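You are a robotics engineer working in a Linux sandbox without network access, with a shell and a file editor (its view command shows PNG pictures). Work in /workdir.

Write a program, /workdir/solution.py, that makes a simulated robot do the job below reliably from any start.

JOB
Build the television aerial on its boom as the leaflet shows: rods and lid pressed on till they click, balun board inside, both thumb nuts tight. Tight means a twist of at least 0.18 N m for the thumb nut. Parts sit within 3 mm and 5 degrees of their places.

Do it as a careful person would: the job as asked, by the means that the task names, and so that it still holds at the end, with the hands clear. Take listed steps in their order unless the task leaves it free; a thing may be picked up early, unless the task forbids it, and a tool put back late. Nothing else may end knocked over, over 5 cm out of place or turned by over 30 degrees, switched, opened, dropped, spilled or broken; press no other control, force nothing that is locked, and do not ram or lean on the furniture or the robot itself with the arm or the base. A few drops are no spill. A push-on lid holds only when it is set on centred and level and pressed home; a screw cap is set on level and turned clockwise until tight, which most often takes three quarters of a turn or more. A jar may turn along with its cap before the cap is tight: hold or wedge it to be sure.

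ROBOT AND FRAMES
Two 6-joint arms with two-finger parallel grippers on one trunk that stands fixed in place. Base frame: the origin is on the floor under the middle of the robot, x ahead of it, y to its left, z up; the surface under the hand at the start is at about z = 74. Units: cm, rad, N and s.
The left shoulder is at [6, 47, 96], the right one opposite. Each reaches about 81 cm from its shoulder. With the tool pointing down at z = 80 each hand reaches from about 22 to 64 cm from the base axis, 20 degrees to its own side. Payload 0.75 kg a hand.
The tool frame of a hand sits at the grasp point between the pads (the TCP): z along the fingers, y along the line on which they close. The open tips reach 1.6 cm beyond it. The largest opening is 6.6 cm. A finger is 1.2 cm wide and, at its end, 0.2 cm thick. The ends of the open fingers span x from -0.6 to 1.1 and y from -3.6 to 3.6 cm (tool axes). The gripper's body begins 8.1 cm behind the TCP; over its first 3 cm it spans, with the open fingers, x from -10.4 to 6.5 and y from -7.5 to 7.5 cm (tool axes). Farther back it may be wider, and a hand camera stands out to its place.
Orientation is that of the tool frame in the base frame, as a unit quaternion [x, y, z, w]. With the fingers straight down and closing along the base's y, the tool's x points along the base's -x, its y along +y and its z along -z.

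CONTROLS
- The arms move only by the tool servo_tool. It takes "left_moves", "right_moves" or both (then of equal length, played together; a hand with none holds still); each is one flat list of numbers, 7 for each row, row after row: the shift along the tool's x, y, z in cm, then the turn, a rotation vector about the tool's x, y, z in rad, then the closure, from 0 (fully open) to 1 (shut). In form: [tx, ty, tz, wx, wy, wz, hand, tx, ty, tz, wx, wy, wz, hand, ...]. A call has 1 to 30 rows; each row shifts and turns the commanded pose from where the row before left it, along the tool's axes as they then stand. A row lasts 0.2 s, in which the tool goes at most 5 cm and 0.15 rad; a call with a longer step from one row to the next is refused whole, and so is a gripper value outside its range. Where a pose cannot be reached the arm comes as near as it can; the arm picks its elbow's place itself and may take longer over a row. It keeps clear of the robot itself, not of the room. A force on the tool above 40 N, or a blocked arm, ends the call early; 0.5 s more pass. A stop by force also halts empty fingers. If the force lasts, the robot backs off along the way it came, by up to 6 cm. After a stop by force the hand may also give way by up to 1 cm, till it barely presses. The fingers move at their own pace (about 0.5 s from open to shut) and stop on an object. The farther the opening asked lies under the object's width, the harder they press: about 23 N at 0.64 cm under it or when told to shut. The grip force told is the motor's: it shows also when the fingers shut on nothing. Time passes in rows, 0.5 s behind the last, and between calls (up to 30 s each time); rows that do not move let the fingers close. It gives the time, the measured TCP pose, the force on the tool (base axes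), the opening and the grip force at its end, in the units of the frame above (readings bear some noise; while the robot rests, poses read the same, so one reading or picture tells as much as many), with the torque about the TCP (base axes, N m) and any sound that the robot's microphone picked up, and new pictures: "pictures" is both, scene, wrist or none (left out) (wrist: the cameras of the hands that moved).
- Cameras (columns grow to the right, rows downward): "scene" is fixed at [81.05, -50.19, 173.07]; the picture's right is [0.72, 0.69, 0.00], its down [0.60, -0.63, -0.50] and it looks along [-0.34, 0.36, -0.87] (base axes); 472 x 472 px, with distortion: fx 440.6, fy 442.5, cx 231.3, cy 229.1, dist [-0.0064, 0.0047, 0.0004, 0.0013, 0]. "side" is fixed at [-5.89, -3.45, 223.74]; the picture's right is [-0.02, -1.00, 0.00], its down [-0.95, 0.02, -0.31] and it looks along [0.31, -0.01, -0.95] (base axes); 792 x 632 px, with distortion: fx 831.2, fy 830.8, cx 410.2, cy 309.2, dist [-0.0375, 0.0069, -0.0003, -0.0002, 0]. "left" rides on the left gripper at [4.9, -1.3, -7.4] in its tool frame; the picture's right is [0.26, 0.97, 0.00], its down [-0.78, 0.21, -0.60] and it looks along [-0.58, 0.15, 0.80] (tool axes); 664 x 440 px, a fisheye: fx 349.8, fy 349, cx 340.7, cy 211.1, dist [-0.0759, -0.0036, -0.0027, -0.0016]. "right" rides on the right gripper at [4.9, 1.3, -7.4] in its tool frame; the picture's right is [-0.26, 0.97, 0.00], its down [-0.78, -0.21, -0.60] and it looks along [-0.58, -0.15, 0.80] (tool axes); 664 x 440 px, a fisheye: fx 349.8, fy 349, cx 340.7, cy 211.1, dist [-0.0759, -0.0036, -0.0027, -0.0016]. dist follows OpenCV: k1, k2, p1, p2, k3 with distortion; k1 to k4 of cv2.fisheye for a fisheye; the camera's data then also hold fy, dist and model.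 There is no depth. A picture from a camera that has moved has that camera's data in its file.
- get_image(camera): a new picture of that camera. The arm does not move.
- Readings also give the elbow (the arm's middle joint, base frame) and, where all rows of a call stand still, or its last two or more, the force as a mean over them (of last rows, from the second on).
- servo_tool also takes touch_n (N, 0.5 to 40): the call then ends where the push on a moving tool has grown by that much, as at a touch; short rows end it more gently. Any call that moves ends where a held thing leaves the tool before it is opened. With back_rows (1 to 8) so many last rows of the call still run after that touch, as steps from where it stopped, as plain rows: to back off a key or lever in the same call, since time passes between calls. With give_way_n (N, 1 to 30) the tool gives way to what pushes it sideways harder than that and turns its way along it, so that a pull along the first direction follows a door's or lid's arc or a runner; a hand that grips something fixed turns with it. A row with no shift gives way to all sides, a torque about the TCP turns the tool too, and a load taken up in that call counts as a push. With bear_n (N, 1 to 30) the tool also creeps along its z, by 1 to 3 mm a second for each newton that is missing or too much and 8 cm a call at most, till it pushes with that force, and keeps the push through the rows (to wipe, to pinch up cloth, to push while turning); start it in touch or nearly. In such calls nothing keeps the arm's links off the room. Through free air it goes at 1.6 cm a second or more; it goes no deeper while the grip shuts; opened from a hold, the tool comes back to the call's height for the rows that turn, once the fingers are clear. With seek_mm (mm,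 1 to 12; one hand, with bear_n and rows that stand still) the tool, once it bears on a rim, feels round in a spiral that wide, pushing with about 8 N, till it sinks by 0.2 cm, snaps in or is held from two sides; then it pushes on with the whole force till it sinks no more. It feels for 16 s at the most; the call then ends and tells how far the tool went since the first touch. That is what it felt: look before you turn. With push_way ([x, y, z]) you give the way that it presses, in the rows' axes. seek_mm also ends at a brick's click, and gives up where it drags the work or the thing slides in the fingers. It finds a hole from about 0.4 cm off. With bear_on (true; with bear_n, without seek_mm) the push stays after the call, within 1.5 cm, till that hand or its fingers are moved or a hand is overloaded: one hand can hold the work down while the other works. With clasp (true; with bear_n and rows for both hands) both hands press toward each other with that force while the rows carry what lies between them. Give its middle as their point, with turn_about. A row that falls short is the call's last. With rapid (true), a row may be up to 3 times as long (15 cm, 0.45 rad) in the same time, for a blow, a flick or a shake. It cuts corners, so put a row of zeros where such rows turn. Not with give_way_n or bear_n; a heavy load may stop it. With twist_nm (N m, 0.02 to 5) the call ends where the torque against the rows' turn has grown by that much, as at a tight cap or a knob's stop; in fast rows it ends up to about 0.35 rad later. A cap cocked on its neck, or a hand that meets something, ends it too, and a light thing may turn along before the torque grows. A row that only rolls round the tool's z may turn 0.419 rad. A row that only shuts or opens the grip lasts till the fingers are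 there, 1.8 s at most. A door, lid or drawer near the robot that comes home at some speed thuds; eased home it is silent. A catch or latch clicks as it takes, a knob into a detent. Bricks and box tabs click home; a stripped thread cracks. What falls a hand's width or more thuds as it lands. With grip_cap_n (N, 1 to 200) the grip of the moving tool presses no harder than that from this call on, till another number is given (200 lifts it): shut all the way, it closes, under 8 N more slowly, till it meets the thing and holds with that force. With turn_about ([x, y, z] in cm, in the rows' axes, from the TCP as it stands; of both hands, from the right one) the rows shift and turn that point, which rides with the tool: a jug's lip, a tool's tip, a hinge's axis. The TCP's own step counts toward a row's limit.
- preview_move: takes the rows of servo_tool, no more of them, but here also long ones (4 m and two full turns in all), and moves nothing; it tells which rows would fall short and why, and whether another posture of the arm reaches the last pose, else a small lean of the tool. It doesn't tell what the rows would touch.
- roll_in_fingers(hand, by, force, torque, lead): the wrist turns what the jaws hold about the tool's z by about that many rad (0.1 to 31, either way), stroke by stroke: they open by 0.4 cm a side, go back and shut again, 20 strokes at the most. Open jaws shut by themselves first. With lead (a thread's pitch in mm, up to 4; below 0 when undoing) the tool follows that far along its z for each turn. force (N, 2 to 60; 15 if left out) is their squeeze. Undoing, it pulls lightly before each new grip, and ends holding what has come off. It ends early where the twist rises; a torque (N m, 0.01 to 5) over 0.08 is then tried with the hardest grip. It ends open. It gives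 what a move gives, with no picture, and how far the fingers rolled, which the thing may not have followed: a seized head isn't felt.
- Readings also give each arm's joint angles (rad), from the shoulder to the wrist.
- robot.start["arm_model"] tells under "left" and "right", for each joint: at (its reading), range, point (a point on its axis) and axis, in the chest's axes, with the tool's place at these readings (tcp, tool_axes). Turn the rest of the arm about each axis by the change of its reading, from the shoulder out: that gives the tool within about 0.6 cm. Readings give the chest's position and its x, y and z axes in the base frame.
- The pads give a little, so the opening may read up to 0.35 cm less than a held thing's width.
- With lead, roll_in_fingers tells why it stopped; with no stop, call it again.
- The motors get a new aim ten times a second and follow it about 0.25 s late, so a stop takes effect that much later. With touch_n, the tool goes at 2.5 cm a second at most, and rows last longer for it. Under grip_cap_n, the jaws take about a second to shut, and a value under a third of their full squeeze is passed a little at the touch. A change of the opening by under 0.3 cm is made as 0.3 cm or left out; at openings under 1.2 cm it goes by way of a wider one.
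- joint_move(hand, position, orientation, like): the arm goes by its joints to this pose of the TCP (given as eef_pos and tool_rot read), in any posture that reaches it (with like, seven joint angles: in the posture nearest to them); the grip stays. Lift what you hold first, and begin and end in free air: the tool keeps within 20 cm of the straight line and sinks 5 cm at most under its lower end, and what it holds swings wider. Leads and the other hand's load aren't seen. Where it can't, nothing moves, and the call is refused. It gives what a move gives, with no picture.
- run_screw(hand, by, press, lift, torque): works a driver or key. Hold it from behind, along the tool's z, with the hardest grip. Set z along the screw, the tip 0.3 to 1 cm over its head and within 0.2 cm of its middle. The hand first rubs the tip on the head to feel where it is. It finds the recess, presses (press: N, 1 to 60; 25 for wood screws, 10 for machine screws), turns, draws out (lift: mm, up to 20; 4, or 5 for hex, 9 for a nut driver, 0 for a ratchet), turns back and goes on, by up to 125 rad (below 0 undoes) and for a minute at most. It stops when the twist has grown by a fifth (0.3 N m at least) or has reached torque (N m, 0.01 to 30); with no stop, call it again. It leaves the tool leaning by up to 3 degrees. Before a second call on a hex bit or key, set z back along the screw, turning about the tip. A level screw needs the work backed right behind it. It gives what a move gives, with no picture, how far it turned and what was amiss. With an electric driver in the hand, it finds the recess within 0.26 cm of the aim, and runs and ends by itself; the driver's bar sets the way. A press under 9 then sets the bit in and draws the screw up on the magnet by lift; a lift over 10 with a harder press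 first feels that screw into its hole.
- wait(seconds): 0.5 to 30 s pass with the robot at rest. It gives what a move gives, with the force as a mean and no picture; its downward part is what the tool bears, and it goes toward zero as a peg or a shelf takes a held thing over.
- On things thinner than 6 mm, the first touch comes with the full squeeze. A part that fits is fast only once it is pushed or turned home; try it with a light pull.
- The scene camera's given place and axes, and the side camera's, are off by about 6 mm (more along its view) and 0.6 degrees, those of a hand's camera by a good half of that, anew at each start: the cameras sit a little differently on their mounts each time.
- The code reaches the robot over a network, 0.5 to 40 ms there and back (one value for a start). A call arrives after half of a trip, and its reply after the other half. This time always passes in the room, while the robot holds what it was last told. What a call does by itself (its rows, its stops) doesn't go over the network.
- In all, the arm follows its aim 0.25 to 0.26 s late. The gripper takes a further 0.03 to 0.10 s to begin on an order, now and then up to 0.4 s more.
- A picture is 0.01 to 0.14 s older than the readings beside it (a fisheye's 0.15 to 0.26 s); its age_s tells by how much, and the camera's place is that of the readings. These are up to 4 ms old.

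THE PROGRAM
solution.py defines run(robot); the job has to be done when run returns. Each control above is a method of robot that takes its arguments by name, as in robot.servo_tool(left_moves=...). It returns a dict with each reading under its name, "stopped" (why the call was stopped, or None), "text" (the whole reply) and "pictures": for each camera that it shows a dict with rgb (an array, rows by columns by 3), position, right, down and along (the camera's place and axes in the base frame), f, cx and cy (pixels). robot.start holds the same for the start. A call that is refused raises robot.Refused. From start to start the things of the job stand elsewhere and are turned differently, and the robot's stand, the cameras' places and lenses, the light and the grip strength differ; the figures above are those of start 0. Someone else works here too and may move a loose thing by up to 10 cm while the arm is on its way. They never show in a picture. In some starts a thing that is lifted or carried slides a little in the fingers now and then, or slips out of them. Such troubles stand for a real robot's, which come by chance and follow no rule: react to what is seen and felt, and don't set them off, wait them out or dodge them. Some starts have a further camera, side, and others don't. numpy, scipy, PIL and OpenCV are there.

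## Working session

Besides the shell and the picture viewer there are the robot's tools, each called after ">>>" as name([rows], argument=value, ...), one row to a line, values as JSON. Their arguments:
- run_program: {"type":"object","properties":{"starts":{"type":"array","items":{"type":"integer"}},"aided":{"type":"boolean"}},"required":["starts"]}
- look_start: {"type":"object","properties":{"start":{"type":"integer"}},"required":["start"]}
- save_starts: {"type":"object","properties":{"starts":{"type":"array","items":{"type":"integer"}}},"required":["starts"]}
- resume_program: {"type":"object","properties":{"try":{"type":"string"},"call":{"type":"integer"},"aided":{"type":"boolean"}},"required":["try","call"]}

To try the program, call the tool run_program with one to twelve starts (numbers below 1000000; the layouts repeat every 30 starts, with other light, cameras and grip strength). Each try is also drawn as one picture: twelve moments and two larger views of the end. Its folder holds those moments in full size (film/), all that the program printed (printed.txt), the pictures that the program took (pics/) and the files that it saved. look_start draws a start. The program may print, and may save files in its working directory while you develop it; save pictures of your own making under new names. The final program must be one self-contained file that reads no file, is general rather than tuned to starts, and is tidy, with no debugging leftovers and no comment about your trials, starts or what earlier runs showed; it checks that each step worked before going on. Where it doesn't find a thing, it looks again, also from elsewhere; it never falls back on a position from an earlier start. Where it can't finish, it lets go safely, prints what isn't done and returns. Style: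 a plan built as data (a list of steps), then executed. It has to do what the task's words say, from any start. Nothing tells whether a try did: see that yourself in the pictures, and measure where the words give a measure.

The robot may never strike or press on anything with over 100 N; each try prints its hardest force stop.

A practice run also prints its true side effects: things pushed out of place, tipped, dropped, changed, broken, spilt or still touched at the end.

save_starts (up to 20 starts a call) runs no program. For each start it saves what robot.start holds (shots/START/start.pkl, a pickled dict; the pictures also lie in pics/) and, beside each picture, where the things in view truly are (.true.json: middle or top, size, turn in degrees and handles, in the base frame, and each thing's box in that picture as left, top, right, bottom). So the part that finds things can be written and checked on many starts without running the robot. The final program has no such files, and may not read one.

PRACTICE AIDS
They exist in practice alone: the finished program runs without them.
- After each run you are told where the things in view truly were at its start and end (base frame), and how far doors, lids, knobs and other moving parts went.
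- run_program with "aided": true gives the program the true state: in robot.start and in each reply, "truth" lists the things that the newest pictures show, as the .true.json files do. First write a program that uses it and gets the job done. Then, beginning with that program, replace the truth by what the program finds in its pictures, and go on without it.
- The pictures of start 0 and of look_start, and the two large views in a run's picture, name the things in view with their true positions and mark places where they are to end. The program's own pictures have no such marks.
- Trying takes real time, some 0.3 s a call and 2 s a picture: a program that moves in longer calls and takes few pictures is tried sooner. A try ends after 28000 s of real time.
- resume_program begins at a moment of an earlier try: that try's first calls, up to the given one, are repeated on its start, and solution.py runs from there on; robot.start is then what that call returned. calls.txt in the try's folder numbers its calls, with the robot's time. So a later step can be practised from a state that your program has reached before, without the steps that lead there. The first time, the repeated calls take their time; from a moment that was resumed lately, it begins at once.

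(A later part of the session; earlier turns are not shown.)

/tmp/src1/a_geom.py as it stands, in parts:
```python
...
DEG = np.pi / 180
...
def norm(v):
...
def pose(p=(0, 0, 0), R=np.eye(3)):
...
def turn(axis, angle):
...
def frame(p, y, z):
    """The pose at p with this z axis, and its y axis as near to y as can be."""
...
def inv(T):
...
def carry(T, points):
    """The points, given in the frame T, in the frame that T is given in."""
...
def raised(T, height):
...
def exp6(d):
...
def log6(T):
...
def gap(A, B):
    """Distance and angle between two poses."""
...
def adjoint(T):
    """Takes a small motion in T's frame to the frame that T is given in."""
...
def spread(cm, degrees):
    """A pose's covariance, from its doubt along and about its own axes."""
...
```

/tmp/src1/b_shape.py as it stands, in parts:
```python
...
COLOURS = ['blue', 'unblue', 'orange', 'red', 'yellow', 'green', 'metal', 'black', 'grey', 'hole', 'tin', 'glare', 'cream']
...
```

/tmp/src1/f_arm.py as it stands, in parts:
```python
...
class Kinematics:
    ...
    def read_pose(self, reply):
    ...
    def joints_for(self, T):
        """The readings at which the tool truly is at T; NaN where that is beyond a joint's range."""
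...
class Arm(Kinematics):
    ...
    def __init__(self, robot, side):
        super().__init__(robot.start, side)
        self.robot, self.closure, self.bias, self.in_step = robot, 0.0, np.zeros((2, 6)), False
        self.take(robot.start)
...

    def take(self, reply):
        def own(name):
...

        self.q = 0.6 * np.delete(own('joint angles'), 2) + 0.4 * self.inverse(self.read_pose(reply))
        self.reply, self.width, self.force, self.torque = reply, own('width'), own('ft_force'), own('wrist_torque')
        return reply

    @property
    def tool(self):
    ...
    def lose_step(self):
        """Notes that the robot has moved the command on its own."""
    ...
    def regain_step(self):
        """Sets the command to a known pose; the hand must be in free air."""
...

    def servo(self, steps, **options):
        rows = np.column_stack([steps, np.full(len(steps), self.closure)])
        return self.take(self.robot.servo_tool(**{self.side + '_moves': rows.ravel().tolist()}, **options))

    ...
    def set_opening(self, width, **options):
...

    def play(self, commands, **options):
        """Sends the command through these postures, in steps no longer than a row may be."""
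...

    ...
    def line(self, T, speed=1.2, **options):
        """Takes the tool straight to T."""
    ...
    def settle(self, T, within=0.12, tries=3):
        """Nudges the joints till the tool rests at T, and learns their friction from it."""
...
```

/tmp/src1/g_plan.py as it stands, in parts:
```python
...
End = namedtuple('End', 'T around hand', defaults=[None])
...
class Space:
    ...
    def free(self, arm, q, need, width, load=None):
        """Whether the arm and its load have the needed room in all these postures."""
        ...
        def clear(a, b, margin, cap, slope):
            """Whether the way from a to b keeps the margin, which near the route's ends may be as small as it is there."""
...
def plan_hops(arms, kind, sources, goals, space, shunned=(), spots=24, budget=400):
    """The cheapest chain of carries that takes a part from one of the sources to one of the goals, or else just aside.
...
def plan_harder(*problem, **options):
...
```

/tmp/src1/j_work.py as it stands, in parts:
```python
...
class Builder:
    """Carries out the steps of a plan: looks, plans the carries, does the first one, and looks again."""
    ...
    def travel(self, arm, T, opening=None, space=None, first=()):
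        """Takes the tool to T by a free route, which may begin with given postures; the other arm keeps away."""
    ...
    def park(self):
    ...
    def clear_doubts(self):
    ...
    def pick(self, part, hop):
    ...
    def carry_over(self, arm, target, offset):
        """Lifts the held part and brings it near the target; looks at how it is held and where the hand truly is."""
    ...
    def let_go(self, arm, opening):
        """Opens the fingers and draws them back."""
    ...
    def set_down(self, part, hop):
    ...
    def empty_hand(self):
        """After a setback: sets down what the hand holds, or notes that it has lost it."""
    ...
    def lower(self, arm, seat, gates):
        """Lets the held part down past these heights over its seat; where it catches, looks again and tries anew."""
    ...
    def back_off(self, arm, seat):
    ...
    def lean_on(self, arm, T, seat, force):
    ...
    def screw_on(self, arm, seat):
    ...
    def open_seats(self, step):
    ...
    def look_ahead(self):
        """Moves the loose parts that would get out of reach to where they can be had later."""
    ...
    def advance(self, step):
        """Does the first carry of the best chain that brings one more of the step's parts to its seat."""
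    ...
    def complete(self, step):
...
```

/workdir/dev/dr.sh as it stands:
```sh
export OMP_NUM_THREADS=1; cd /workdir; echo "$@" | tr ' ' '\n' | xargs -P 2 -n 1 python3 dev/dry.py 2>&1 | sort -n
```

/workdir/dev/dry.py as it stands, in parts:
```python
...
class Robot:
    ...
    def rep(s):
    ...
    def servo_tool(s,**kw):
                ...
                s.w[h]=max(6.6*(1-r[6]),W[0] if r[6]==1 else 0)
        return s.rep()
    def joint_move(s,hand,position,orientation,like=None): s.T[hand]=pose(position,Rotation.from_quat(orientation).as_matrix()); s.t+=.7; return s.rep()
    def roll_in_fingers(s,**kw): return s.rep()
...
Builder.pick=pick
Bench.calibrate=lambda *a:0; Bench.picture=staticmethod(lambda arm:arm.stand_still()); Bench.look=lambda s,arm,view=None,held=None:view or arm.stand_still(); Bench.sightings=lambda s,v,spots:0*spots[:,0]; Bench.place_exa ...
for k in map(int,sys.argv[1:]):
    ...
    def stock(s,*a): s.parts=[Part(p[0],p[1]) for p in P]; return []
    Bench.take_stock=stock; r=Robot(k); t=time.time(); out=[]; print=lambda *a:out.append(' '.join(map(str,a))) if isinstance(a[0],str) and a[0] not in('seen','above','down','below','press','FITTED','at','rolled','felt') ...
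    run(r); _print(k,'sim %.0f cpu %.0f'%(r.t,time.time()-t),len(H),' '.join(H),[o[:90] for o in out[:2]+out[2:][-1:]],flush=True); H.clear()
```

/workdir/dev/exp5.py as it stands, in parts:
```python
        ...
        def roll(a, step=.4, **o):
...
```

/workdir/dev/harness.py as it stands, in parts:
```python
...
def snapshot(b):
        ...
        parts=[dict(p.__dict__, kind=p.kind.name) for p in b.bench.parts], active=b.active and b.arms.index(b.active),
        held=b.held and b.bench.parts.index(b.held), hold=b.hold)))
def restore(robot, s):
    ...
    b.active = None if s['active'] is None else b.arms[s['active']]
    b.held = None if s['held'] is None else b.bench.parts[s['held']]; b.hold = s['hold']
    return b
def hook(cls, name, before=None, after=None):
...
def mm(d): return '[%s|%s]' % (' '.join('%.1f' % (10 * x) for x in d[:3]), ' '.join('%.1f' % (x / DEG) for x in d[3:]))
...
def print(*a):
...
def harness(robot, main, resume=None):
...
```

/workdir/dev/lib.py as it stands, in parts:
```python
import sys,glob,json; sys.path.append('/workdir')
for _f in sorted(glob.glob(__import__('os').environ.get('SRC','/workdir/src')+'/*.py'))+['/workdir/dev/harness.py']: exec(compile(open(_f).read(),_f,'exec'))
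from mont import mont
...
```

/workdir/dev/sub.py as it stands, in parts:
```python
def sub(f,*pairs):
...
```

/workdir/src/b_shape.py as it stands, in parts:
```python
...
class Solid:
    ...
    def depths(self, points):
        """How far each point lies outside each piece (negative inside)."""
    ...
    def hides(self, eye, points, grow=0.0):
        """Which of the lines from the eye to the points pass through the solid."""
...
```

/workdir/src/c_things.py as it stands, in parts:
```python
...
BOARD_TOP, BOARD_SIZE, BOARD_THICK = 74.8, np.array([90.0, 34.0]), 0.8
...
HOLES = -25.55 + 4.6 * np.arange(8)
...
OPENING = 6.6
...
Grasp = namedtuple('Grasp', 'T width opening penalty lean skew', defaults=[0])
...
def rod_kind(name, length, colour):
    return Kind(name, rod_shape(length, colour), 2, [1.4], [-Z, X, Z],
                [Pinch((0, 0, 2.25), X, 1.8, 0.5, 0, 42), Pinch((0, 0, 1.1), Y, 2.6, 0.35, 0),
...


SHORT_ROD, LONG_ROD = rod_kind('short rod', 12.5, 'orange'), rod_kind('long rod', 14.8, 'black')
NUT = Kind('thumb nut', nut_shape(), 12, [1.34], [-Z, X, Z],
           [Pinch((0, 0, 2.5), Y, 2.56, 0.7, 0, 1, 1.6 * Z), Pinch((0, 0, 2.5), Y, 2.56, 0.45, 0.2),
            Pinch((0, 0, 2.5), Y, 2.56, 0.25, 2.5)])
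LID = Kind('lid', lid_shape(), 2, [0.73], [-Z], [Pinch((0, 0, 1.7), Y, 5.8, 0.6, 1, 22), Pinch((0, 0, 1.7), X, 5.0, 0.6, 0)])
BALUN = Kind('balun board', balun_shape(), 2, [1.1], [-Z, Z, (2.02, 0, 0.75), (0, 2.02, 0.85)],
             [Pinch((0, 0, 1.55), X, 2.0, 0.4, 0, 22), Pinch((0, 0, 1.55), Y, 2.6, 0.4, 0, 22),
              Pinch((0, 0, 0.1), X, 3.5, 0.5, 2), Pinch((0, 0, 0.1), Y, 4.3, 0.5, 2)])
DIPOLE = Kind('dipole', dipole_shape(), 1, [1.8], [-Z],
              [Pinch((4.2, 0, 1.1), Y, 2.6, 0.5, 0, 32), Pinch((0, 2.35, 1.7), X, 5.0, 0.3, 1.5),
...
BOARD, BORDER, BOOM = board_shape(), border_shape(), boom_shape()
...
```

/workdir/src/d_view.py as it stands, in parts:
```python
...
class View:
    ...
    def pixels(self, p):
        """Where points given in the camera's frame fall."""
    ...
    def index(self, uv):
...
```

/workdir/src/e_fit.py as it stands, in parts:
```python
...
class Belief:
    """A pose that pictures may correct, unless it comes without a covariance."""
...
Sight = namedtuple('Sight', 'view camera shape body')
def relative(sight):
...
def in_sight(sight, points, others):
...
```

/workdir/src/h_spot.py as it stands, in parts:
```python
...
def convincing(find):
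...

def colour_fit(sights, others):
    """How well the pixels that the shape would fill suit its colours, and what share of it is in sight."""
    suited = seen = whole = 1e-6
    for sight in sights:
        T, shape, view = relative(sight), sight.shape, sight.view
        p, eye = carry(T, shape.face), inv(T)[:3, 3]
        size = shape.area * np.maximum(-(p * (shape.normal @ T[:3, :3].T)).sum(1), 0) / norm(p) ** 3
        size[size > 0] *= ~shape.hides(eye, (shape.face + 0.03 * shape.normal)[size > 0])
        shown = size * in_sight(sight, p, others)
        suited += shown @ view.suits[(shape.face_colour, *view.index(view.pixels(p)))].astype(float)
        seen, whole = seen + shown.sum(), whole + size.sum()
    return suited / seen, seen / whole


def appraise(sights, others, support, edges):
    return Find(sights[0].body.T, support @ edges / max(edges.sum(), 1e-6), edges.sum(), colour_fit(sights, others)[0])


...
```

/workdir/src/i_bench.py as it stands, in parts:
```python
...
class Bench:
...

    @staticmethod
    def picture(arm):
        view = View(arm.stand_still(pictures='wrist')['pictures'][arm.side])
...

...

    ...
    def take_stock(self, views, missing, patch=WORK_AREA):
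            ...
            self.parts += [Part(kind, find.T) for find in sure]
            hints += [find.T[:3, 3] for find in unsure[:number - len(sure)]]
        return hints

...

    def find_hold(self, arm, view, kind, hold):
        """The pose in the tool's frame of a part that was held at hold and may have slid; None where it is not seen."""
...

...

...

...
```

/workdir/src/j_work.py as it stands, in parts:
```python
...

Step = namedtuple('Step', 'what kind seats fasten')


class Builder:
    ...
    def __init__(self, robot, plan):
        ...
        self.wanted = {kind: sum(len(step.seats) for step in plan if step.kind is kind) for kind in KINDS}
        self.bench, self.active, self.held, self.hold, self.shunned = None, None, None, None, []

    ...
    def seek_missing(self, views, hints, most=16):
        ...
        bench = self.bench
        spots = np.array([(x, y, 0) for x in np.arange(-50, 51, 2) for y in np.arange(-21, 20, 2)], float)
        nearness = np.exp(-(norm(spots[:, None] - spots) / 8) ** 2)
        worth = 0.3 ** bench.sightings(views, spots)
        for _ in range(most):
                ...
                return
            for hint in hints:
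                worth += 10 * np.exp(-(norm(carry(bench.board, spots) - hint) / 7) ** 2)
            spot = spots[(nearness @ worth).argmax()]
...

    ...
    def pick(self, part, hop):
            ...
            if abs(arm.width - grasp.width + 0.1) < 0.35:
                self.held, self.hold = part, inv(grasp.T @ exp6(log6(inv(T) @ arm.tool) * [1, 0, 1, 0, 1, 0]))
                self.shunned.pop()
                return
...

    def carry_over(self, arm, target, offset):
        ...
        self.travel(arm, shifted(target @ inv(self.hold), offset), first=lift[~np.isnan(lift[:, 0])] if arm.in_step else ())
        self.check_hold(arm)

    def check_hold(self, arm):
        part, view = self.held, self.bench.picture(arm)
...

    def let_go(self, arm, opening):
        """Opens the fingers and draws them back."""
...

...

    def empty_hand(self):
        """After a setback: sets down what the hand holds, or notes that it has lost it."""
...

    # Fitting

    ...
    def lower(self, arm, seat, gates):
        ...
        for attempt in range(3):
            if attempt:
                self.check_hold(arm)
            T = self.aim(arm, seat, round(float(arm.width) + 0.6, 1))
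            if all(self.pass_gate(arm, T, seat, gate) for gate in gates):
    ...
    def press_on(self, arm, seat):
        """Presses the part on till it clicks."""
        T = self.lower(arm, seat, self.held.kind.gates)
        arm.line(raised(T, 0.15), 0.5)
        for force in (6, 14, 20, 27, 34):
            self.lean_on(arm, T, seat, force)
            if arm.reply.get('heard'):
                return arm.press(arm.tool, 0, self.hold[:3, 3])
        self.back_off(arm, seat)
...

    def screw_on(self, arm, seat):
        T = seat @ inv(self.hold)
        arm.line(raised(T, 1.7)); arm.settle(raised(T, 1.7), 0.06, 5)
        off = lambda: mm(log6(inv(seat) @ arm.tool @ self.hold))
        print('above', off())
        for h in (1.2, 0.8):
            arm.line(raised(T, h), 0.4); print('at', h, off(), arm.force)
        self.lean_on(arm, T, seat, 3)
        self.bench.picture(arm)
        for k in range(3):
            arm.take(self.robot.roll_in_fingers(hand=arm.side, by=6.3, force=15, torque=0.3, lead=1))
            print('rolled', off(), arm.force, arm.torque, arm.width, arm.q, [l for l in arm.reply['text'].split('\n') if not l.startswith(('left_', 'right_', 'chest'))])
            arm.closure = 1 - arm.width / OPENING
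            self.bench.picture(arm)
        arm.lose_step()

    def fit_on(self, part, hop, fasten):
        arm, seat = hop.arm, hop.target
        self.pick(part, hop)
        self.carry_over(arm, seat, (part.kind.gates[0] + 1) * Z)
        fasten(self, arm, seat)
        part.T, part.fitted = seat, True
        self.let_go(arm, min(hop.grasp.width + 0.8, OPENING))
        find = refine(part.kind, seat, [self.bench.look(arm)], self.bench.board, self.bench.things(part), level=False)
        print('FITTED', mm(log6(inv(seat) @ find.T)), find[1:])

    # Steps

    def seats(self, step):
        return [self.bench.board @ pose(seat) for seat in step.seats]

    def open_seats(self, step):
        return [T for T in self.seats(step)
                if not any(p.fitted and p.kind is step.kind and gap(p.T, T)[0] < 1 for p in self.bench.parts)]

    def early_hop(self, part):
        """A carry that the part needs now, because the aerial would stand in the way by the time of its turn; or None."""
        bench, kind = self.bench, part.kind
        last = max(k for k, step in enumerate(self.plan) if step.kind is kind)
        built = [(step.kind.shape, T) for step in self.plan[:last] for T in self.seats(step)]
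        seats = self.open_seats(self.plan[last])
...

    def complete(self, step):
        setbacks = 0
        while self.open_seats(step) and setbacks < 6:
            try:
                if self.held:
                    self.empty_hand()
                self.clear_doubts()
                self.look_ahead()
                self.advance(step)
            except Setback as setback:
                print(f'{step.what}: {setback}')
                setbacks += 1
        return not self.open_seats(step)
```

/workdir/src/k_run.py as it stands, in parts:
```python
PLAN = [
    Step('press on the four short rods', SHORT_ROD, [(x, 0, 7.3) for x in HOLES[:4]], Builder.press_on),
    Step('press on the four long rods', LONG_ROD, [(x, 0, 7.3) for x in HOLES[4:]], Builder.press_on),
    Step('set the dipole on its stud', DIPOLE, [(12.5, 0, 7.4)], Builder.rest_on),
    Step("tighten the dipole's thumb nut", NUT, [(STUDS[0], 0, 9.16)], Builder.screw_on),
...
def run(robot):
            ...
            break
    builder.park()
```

View /workdir/pics/m.png

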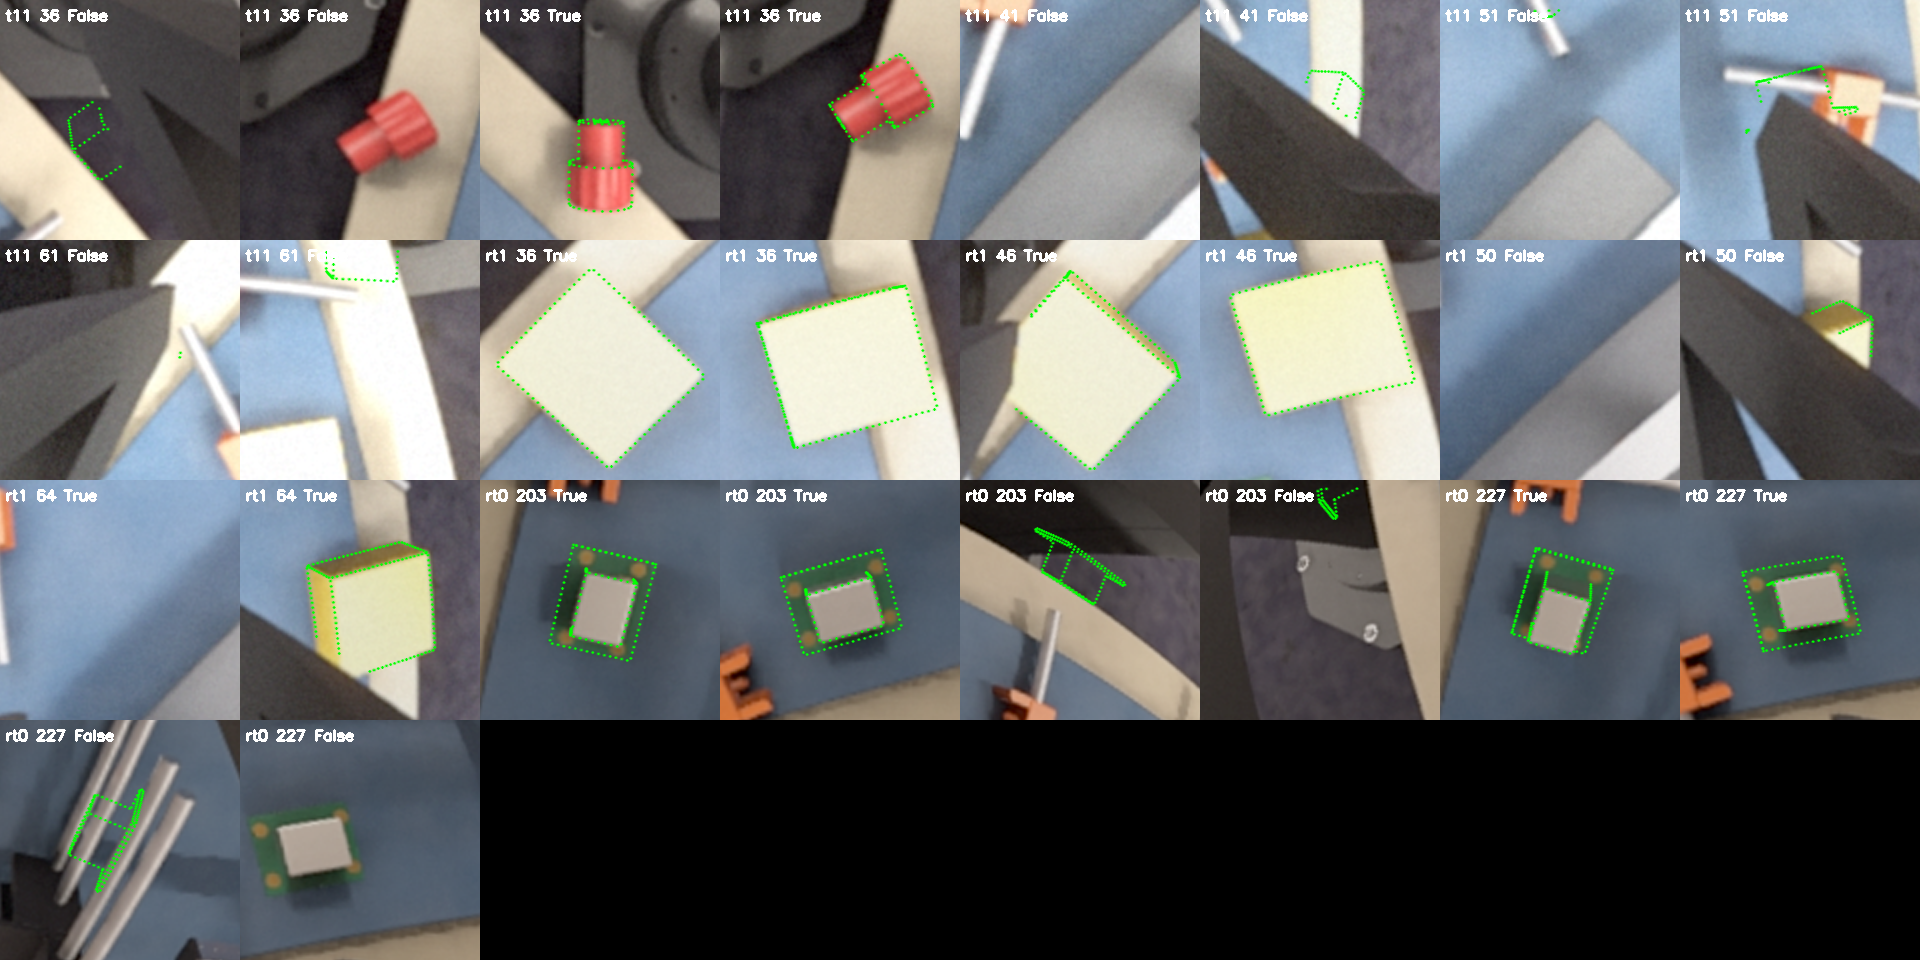

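```bash
cd /workdir && for r in 013_start11 013_start1 016_start0 016_start4; do python3 dev/tr.py $r | grep -E "PICK.* (8[0-9]|78|79)\.\]|press |FITTED|SOUND|below|felt" | cut -c1-130; done;  cat /tmp/dry1.txt | sed 's/^\([0-9]* sim [0-9]* cpu [0-9]* [0-9]*\).*\(\[.*\)/\1 \2/' | cut -c1-150 | tail -n +9
```

```text
94 231 PICK short rod left at [32.  2.] lean 0 0 w 1.8 to [44. 28. 82.]
109 254 SOUND heard snap
129 288 PICK short rod left at [31.  5.] lean 0 0 w 1.8 to [44. 14. 82.]
147 316 SOUND heard snap
156 335 press on the four short rods: the short rod is not where it lay
163 357 press on the four short rods: the short rod is not where it lay
230 513 press on the four short rods: lost sight of the short rod in the hand
99 252 PICK short rod left at [33. 43.] lean 0 0 w 1.8 to [45. 29. 82.]
101 257 press on the four short rods: the short rod lies differently
116 283 PICK short rod left at [31.  3.] lean 0 0 w 1.8 to [45. 29. 82.]
136 312 SOUND heard snap
159 351 PICK short rod left at [32.  2.] lean 0 0 w 1.8 to [45. 24. 82.]
162 360 press on the four short rods: the short rod lies differently
165 366 press on the four short rods: the short rod is not where it lay
166 369 press on the four short rods: stopped on the way (stopped in row 8 (right hand): the force on the tool passed its limit at
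92 199 PICK dipole right at [ 41. -41.] lean 20 20 w 2.6 to [ 46. -13.  82.]
110 225 below [-0.3 -0.7 12.3|0.1 0.3 0.2] [2.  0.8 0.1]
112 228 press 2 [0 -0.6 1.3|0.2 -0.1 0] [-2.19, -1.82, 4.31]
115 232 FITTED [0.1 -0.3 1.1|0 -0.6 0.1] (0.90, 367.07, 0.82)
145 287 PICK thumb nut right at [34. -2.] lean 0 0 w 2.56 to [ 46. -18.  84.]
161 313 press 3 [0 -1.6 8.3|-0.1 0 0.0] [-0.7, -0.2, 8.77]
171 458 FITTED [0.2 0.1 5.8|1.5 -1.3 -0.2] (0.75, 60.40, 0.86)
307 775 PICK balun board right at [ 39. -41.] lean 0 0 w 2.6 to [ 46. -13.  84.]
439 1099 PICK balun board right at [ 41. -41.] lean 0 0 w 2.6 to [ 46. -13.  84.]
453 1120 below [-0.8 0.7 7.4|0.2 0.2 0.2] [-0.1  0.7  1.3]
455 1123 press 2 [0.2 0.6 2.3|0.4 0.3 0.1] [-1.96, -1.14, 4.44]
458 1126 FITTED [0.2 1.0 3.7|-0.5 2.3 -0.4] (0.92, 104.17, 0.59)
477 1159 press on the lid: the lid is not where it lay
489 1193 press on the lid: the lid is not where it lay
501 1227 press on the lid: the lid is not where it lay
509 1250 press on the lid: the lid is not where it lay
517 1273 press on the lid: the lid is not where it lay
525 1296 press on the lid: the lid is not where it lay
47 113 PICK dipole right at [35. -6.] lean 0 0 w 2.6 to [ 48. -22.  82.]
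63 140 below [-0.2 -0.6 13.3|0.1 0.1 -0.1] [0.9 0.1 0.7]
65 143 press 2 [-0.4 -0.2 1.6|0 0.1 -0.1] [-1.03, -0.23, 5.29]
68 146 FITTED [3.4 3.4 0.8|-15.1 0.4 -3.8] (0.24, 270.28, 0.78)
99 208 PICK thumb nut right at [ 36. -14.] lean 0 0 w 2.56 to [ 48. -26.  84.]
117 235 press 3 [0.1 -0.9 7.2|-0.1 -0.1 0.1] [-1.86, -0.9, 3.07]
127 392 FITTED [0 0.6 5.8|4.5 0.9 -0.1] (0.88, 54.53, 0.89)
143 417 PICK balun board right at [36. -5.] lean 0 0 w 2.6 to [ 48. -22.  84.]
162 444 below [1.3 -1.3 3.0|-0.4 -0.3 0.0] [-0.4 -0.2  1.8]
164 446 press 2 [0.8 0.6 1.2|0.1 0 -0.1] [0.65, 0.18, 10.17]
167 450 FITTED [0.8 3.8 1.7|-6.2 0.9 3.4] (0.39, 72.98, 0.49)
185 474 PICK lid right at [35.  2.] lean 9 9 w 5.8 to [ 48. -22.  84.]
196 498 press on the lid: lost sight of the lid in the hand
206 521 PICK lid right at [38. -6.] lean 0 0 w 5.8 to [ 48. -22.  84.]
225 549 below [-0.7 1.0 7.1|0.4 0.1 -0.1] [ 0.1 -0.9  9.5]
226 553 felt [-0.3 0 3.6|0.1 -0.1 -0.3] [ 4.1  0.2 -1.4]
228 556 press 6 [-0.5 0.1 2.3|0.2 0.1 0] [1.31, 1.06, 8.83]
229 557 SOUND heard snap
229 557 press 14 [0.2 0.5 1.5|0.2 0 0] [-0.22, -0.55, 15.16]
233 561 FITTED [0.4 0.2 2.1|0.3 -0.3 -0.1] (0.96, 141.32, 0.55)
233 561 PICK reflector right at [ 50. -42.] lean 0 0 w 1.7 to [ 48. -30.  78.]
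248 581 below [1.9 -0.5 48.7|-0.2 0.1 -0.3] [ 1.5 -0.3  1.5]
255 587 below [0.3 -0.7 12.0|-0.3 -0.2 0.1] [0.2 0.5 0.6]
257 590 press 2 [0.4 -1.0 0.4|-0.2 -0.1 0.1] [0.29, -0.25, 3.97]
260 593 FITTED [1.0 -1.3 6.0|-0.6 -1.3 -2.8] (0.52, 257.09, 0.74)
13 sim 790 cpu 69 31 []
14 sim 801 cpu 67 32 []
15 sim 502 cpu 75 19 ['press on the four long rods: no way to bring a long rod to its place', 'press on the four long rods: no way to bring a long rod
16 sim 468 cpu 121 17 ['press on the four long rods: no way to bring a long rod to its place', 'press on the four long rods: no way to bring a long ro
17 sim 792 cpu 88 32 []
18 sim 828 cpu 88 34 []
```

```bash
cd /workdir && export OMP_NUM_THREADS=1 && python3 - <<'E'
def edit(p,*pairs):
    s=open(p).read()
    for a,b in pairs:
        if isinstance(a,tuple):
            i=s.index(a[0]); j=s.index(a[1],i) if a[1] else len(s); s=s[:i]+b+s[j:]
        else:
            assert s.count(a)==1,(p,a,s.count(a)); s=s.replace(a,b)
    open(p,'w').write(s)
open('/workdir/dev/sub.py','a').write('''
def edit(p,*pairs):
    p=__import__('glob').glob('/workdir/src/%s_*.py'%p)[0] if len(p)==1 else p
    s=open(p).read()
    for a,b in pairs:
        if isinstance(a,tuple):
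            i=s.index(a[0]); j=s.index(a[1],i) if a[1] else len(s); s=s[:i]+b+s[j:]
        else:
            assert s.count(a)==1,(p,a,s.count(a)); s=s.replace(a,b)
    open(p,'w').write(s)
''')
edit('src/h_spot.py',(('def colour_fit','def appraise'),'''def colour_fit(sights, others):
    """How well the pixels that the shape would fill suit its colours, each colour counting alike, and its share in sight."""
    (suited, seen), whole = np.zeros((2, len(COLOURS))), 1e-9
    for sight in sights:
        T, shape, view = relative(sight), sight.shape, sight.view
        p, eye = carry(T, shape.face), inv(T)[:3, 3]
        size = shape.area * np.maximum(-(p * (shape.normal @ T[:3, :3].T)).sum(1), 0) / norm(p) ** 3
        size[size > 0] *= ~shape.hides(eye, (shape.face + 0.03 * shape.normal)[size > 0])
        shown, whole = size * in_sight(sight, p, others), whole + size.sum()
        np.add.at(suited, shape.face_colour, shown * view.suits[(shape.face_colour, *view.index(view.pixels(p)))])
        np.add.at(seen, shape.face_colour, shown)
    weight = 1 / (seen + 0.15 * seen.sum() + 1e-9)
    return weight @ suited / (weight @ seen + 1e-9), seen.sum() / whole


'''))
edit('src/c_things.py',("2, [1.4], [-Z, X, Z]","2, [1.3], [-Z, X, Z]"),("12, [1.34]","12, [1.2]"),("[0.73]","[0.6]"),("2, [1.1], [-Z, Z,","2, [0.95], [-Z, Z,"),("1, [1.8], [-Z],","1, [1.7], [-Z],"))
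edit('src/k_run.py',("7.3) for x in HOLES[:4]","7.4) for x in HOLES[:4]"),("7.3) for x in HOLES[4:]","7.4) for x in HOLES[4:]"),("(12.5, 0, 7.4)","(12.5, 0, 7.5)"),("9.16","9.3"),("0, 9.1)","0, 9.25)"),("9.47","9.6"))
edit('src/f_arm.py',
("self.robot, self.closure, self.bias, self.in_step = robot, 0.0, np.zeros((2, 6)), False","self.robot, self.closure, self.bias, self.in_step, self.clicked = robot, 0.0, np.zeros((2, 6)), False, False"),
("""        self.reply, self.width, self.force, self.torque = reply, own('width'), own('ft_force'), own('wrist_torque')
""","""        self.reply, self.width, self.force, self.torque = reply, own('width'), own('ft_force'), own('wrist_torque')
        self.twist = abs(self.torque @ self.read_pose(reply)[:3, 2])
        self.clicked |= any(sound in str(reply.get('heard')) for sound in ('snap', 'click'))
"""),
("""    def servo(self, steps, **options):
        rows = np.column_stack([steps, np.full(len(steps), self.closure)])
""","""    def servo(self, steps, **options):
        rows = np.column_stack([steps, np.full(len(steps), self.closure)])
"""),
("    def play(self,",'''    def roll(self, by, pace=0.4, **options):
        """Turns the last joint alone, about the tool's z; False where a stop came first."""
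        rows = int(abs(by) / pace) + 1
        if self.servo(np.tile(np.r_[0, 0, 0, Z * by / rows], (rows, 1)), **options)['stopped']:
            self.lose_step()
            return False
        self.command = self.command + np.r_[0, 0, 0, Z * by * self.sign]
        return True

    def play(self,'''))
edit('src/g_plan.py',("    @staticmethod\n    def cells",'''    def sweep(self, arm, T, width):
        """How far the hand, at T, can roll back (negative) and forth without touching anything."""
        def limit(sense):
            angles = sense * np.arange(0.1, 2.45, 0.1)
            postures = arm.joints_for(T @ turn(Z, angles))
            return sense * 0.1 * next((k for k, q in enumerate(postures) if not self.free(arm, q[None], 0.25, width)), len(angles))

        return limit(-1), limit(1)

    @staticmethod
    def cells'''))
edit('src/i_bench.py',("    def find_hold(",'''    def find_on_seat(self, part, view, seat):
        """How the part truly sits, where it has just been let go."""
        A = adjoint(pose(part.kind.shape.centre))
        sights = [Sight(view, Belief(view.camera), part.kind.shape, Belief(seat, A @ spread(0.2, 2.5) @ A.T))]
        others = covers(view, self.things(part))
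        return appraise(sights, others, *fit(sights, (8, 5, 4, 3), others, faith=0.1))

    def find_hold('''),
("hints += [find.T[:3, 3] for find in unsure[:number - len(sure)]]","hints += [find.T[:3, 3] for find in unsure[:2 * (number - len(sure))]]"))
edit('src/j_work.py',
("        spots = np.array([(x, y, 0) for x in np.arange(-50, 51, 2) for y in np.arange(-21, 20, 2)], float)\n","        spots = np.array([(x, y, 0) for x in np.arange(-52, 53, 2) for y in np.arange(-21, 20, 2)], float)\n        spots = spots[BOOM.depths(spots + 0.5 * Z).min(1) > 0.5]\n"),
("worth = 0.3 ** bench.sightings(views, spots)","worth = 0.1 + 0.3 ** bench.sightings(views, spots)"),
("""            for hint in hints:
                worth += 10 * np.exp(-(norm(carry(bench.board, spots) - hint) / 7) ** 2)""","""            for rank, hint in enumerate(hints):
                worth += 10 / (1 + rank) * np.exp(-(norm(carry(bench.board, spots) - hint) / 7) ** 2)"""),
("self.bench, self.active, self.held, self.hold, self.shunned = None, None, None, None, []","self.bench, self.active, self.shunned = None, None, []\n        self.held, self.hold, self.taken_at = None, None, None"),
("""                self.held, self.hold = part, inv(grasp.T @ exp6(log6(inv(T) @ arm.tool) * [1, 0, 1, 0, 1, 0]))
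""","""                self.held, self.taken_at = part, T
                self.hold = inv(grasp.T @ exp6(log6(inv(T) @ arm.tool) * [1, 0, 1, 0, 1, 0]))
"""),
(("        self.check_hold(arm)\n\n    def check_hold","    def let_go"),'''        return self.check_hold(arm)

    def check_hold(self, arm):
        """Looks at the held part; False where it seems to be there but cannot be made out."""
        part = self.held
        if arm.width < 0.3:
            raise Setback(f'the {part.kind.name} has slipped out')
        view = self.bench.picture(arm)
        find = self.bench.find_hold(arm, view, part.kind, self.hold)
        self.hold = find.T if find else self.hold
        part.T = arm.tool @ self.hold
        self.bench.look(arm, view, part)
        return bool(find)

'''),
(("    def empty_hand","    # Fitting"),'''    def empty_hand(self, plainly):
        """After a setback: sets down what the hand holds, if need be back where it was taken, or notes that it is lost."""
        arm, part = self.active, self.held
        if arm.width > 0.3 and not plainly:
            self.check_hold(arm)
            width, space = round(float(arm.width) + 0.1, 1), self.bench.space(part)
            source = End(part.T, None, (arm, Grasp(inv(self.hold), width, min(width + 1.2, OPENING), 0, None)))
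            goals = [End(T, space) for step in self.plan if step.kind is part.kind for T in self.open_seats(step)]
            chain = plan_hops(self.arms, part.kind, [source], goals, space) or plan_harder(self.arms, part.kind, [source], [], space)
            if chain:
                return self.set_down(part, chain.hops[0])
        if arm.width > 0.3:
            self.travel(arm, raised(self.taken_at, 3))
            sunk = BOARD_TOP - carry(self.taken_at @ self.hold, part.kind.shape.corners)[:, 2].min()
            arm.line(raised(self.taken_at, np.clip(sunk, 0.2, 1.5)), 0.8)
        part.T, part.doubted = arm.tool @ self.hold, True
        self.let_go(arm, min(max(arm.width, 2) + 1.2, OPENING))

'''),
("""            if attempt:
                self.check_hold(arm)
""","""            if attempt and not self.check_hold(arm):
                break
"""),
("""        T = self.lower(arm, seat, self.held.kind.gates)
        arm.line(raised(T, 0.15), 0.5)
        for force in (6, 14, 20, 27, 34):
            self.lean_on(arm, T, seat, force)
            if arm.reply.get('heard'):
""","""        arm.clicked, T = False, self.lower(arm, seat, self.held.kind.gates)
        arm.line(raised(T, 0.1), 0.5)
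        for force in (6, 14, 20, 27, 34):
            self.lean_on(arm, T, seat, force)
            if arm.clicked:
""".replace("arm.clicked, T = False, self.lower(arm, seat, self.held.kind.gates)","arm.clicked = False\n        T = self.lower(arm, seat, self.held.kind.gates)")),
(("    def screw_on","    # Steps"),'''    def screw_on(self, arm, seat):
        """Starts the nut on its stud, and turns it down stroke by stroke till it is tight."""
        grip = frame(carry(seat, NUT_GRIP_HEIGHT * Z), (seat @ inv(self.hold))[:3, 1], -Z)
        back, forth = self.bench.space(self.held).sweep(arm, grip, NUT_OPENING)
        print('sweep', back, forth)
        turns = [seat @ turn(Z, -a) for a in (np.clip(forth - 1.2, back, 0), min(forth, 1.2))]
        self.lower(arm, turns[0], NUT.gates)
        for S in turns:
            self.lean_on(arm, S @ inv(self.hold), seat, 2)
        begin, idle = grip @ turn(Z, back), [0.08]
        for _ in range(3):
            if not self.spin_down(arm, begin, forth - back, idle):
                break
            if self.tighten(arm, begin, forth - back, np.median(idle)):
                return
        self.back_off(arm, seat)
        raise Setback('the thumb nut does not get tight')

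    @staticmethod
    def regrip(arm, begin, centre):
        """Lets go of the nut, rolls back to where a stroke begins, and takes it anew."""
        arm.set_opening(NUT_OPENING)
        arm.regain_step()
        arm.roll(arm.sign * (arm.joints_for(begin)[5] - arm.command[5]))
        if centre:
            arm.settle(begin, 0.08, 4)
        arm.set_opening(0)

    def spin_down(self, arm, begin, stroke, idle):
        """Turns the nut till it meets its seat, and notes the twist that the joint reads while it runs free."""
        for turned in np.arange(0, NUT_MOST_TURN, max(stroke, 0.5)):
            self.regrip(arm, begin, not turned)
            if not arm.roll(stroke, 0.4 if turned + stroke < 27 else 0.2, twist_nm=0.1):
                print('stroke stop', turned, arm.twist, np.round(idle, 2), arm.reply['stopped'])
                return True
            idle.append(arm.twist)
        return False

    def tighten(self, arm, begin, stroke, idle):
        """Turns on in small steps till the twist is well over the mark, or the fingers slip with enough of it."""
        self.regrip(arm, begin, True)
        twists = []
        for _ in range(min(16, int(stroke / 0.05))):
            arm.roll(0.05)
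            twists.append(arm.twist - idle)
            if sum(twists[-2:]) / 2 > TIGHT + 0.11:
                break
        print('twists', idle, np.round(twists, 2), arm.width)
        return sum(twists[-3:]) / 3 > TIGHT + 0.03

    def fit_on(self, part, hop, fasten):
        """Takes the part, fastens it on its seat, and checks that it has stayed there."""
        arm, seat, name = hop.arm, hop.target, part.kind.name
        self.pick(part, hop)
        self.shunned.append((arm, seat @ hop.grasp.T))
        if not self.carry_over(arm, seat, (part.kind.gates[0] + 1) * Z):
            raise Setback(f'cannot make out how the {name} is held')
        fasten(self, arm, seat)
        part.T = seat
        self.let_go(arm, min(hop.grasp.width + 0.8, OPENING))
        find = self.bench.find_on_seat(part, self.bench.look(arm, held=part), seat)
        print('FITTED', mm(log6(inv(seat) @ find.T)), find[1:])
        if find.fill < 0.3:
            part.doubted = True
            raise Setback(f'the {name} has not stayed in its place')
        far, turned = gap(seat @ pose(part.kind.shape.centre), find.T @ pose(part.kind.shape.centre))
        if fasten is Builder.rest_on and convincing(find) and (far > 0.35 or turned > 5 * DEG):
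            part.T = find.T
            raise Setback(f'the {name} sits askew')
        part.fitted = True
        self.shunned.pop()

'''),
("Step = namedtuple('Step', 'what kind seats fasten')\n","Step = namedtuple('Step', 'what kind seats fasten')\nTIGHT, NUT_MOST_TURN, NUT_GRIP_HEIGHT, NUT_OPENING = 0.18, 56, 3.9, 3.3\n"),
(("    def complete",None),'''    def complete(self, step):
        """Works at a step till all its seats are filled, or till too many setbacks have come without a gain."""
        setbacks, stuck = Counter(), 0
        while (left := len(self.open_seats(step))) and setbacks[left] < 8:
            try:
                if self.held:
                    stuck += 1
                    self.empty_hand(plainly=stuck > 2)
                stuck = 0
                self.clear_doubts()
                self.look_ahead()
                self.advance(step)
            except Setback as setback:
                print(f'{step.what}: {setback}')
                setbacks[left] += 1
        return not left

    def withdraw(self):
        """Lets go of whatever is held, and takes the hands clear."""
        for last_resort in (False, True):
            try:
                if self.held and last_resort:
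                    self.active.line(raised(self.active.tool, BOARD_TOP + 3 - self.active.tool[2, 3]), 0.5, touch_n=10)
                    self.let_go(self.active, OPENING)
                elif self.held:
                    self.empty_hand(plainly=True)
                return self.park()
            except Setback as setback:
                print(f'withdrawing: {setback}')
        self.active.line(raised(self.active.tool, 12))
'''))
edit('src/k_run.py',("    builder.park()","    builder.withdraw()"))
edit('dev/harness.py',("b.hold = s['hold']\n","b.hold = s['hold']; b.taken_at = s.get('taken_at')\n"),("hold=b.hold)))","hold=b.hold, taken_at=b.taken_at)))"))
edit('dev/dry.py',("Bench.find_hold=staticmethod(lambda arm,view,kind,hold:Find(hold,1,1,1))","Bench.find_hold=staticmethod(lambda arm,view,kind,hold:Find(hold,1,1,1)); Bench.find_on_seat=lambda s,part,view,seat:Find(seat,1,100,1)"),
("'rolled','felt')","'rolled','felt','stroke stop','twists')"),
("        return s.rep()\n    def joint_move","        s.n=getattr(s,'n',0)+(abs(R[:,5].sum()) if 'twist_nm' in kw else 0); r=s.rep()\n        if s.n>40: s.n=0; r['stopped']='twist'\n        for h in s.T: r[h+'_wrist_torque']=[0,0,.4 if len(R)==1 else .07]\n        return r\n    def joint_move"),
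("for o in out[:2]+out[2:][-1:]]","for o in out[:3]+out[3:][-1:]]"))
E
python3 dev/dry.py 0;  cat /tmp/dry1.txt | sed 's/^\([0-9]* sim [0-9]* cpu [0-9]* [0-9]*\).*\(\[.*\)/\1 \2/' | cut -c1-150 | tail -n +15
```

```text
0 sim 1111 cpu 80 39 lL33 lR33ms36 sL36 tR11 sL00* sR36 sR22 sL00* sR36 sR00 sL11* sR00 sR36 sR00 sL00* lR22* lR36 lR11* lR00 lR36 lR33* lL11 lR33 lR36 lR44* dL00 dL44 dR00* tL45 tL00 tR00* bL00 bR11* lL11 lR11* rR00* tL11 tL45 tR00* ['sweep -2.4000000000000004 2.4000000000000004', 'sweep -2.2 1.2000000000000002']
19 sim 772 cpu 71 31 []
20 sim 457 cpu 114 17 ['press on the four long rods: no way to bring a long rod to its place', 'press on the four long rods: no way to bring a long ro
```

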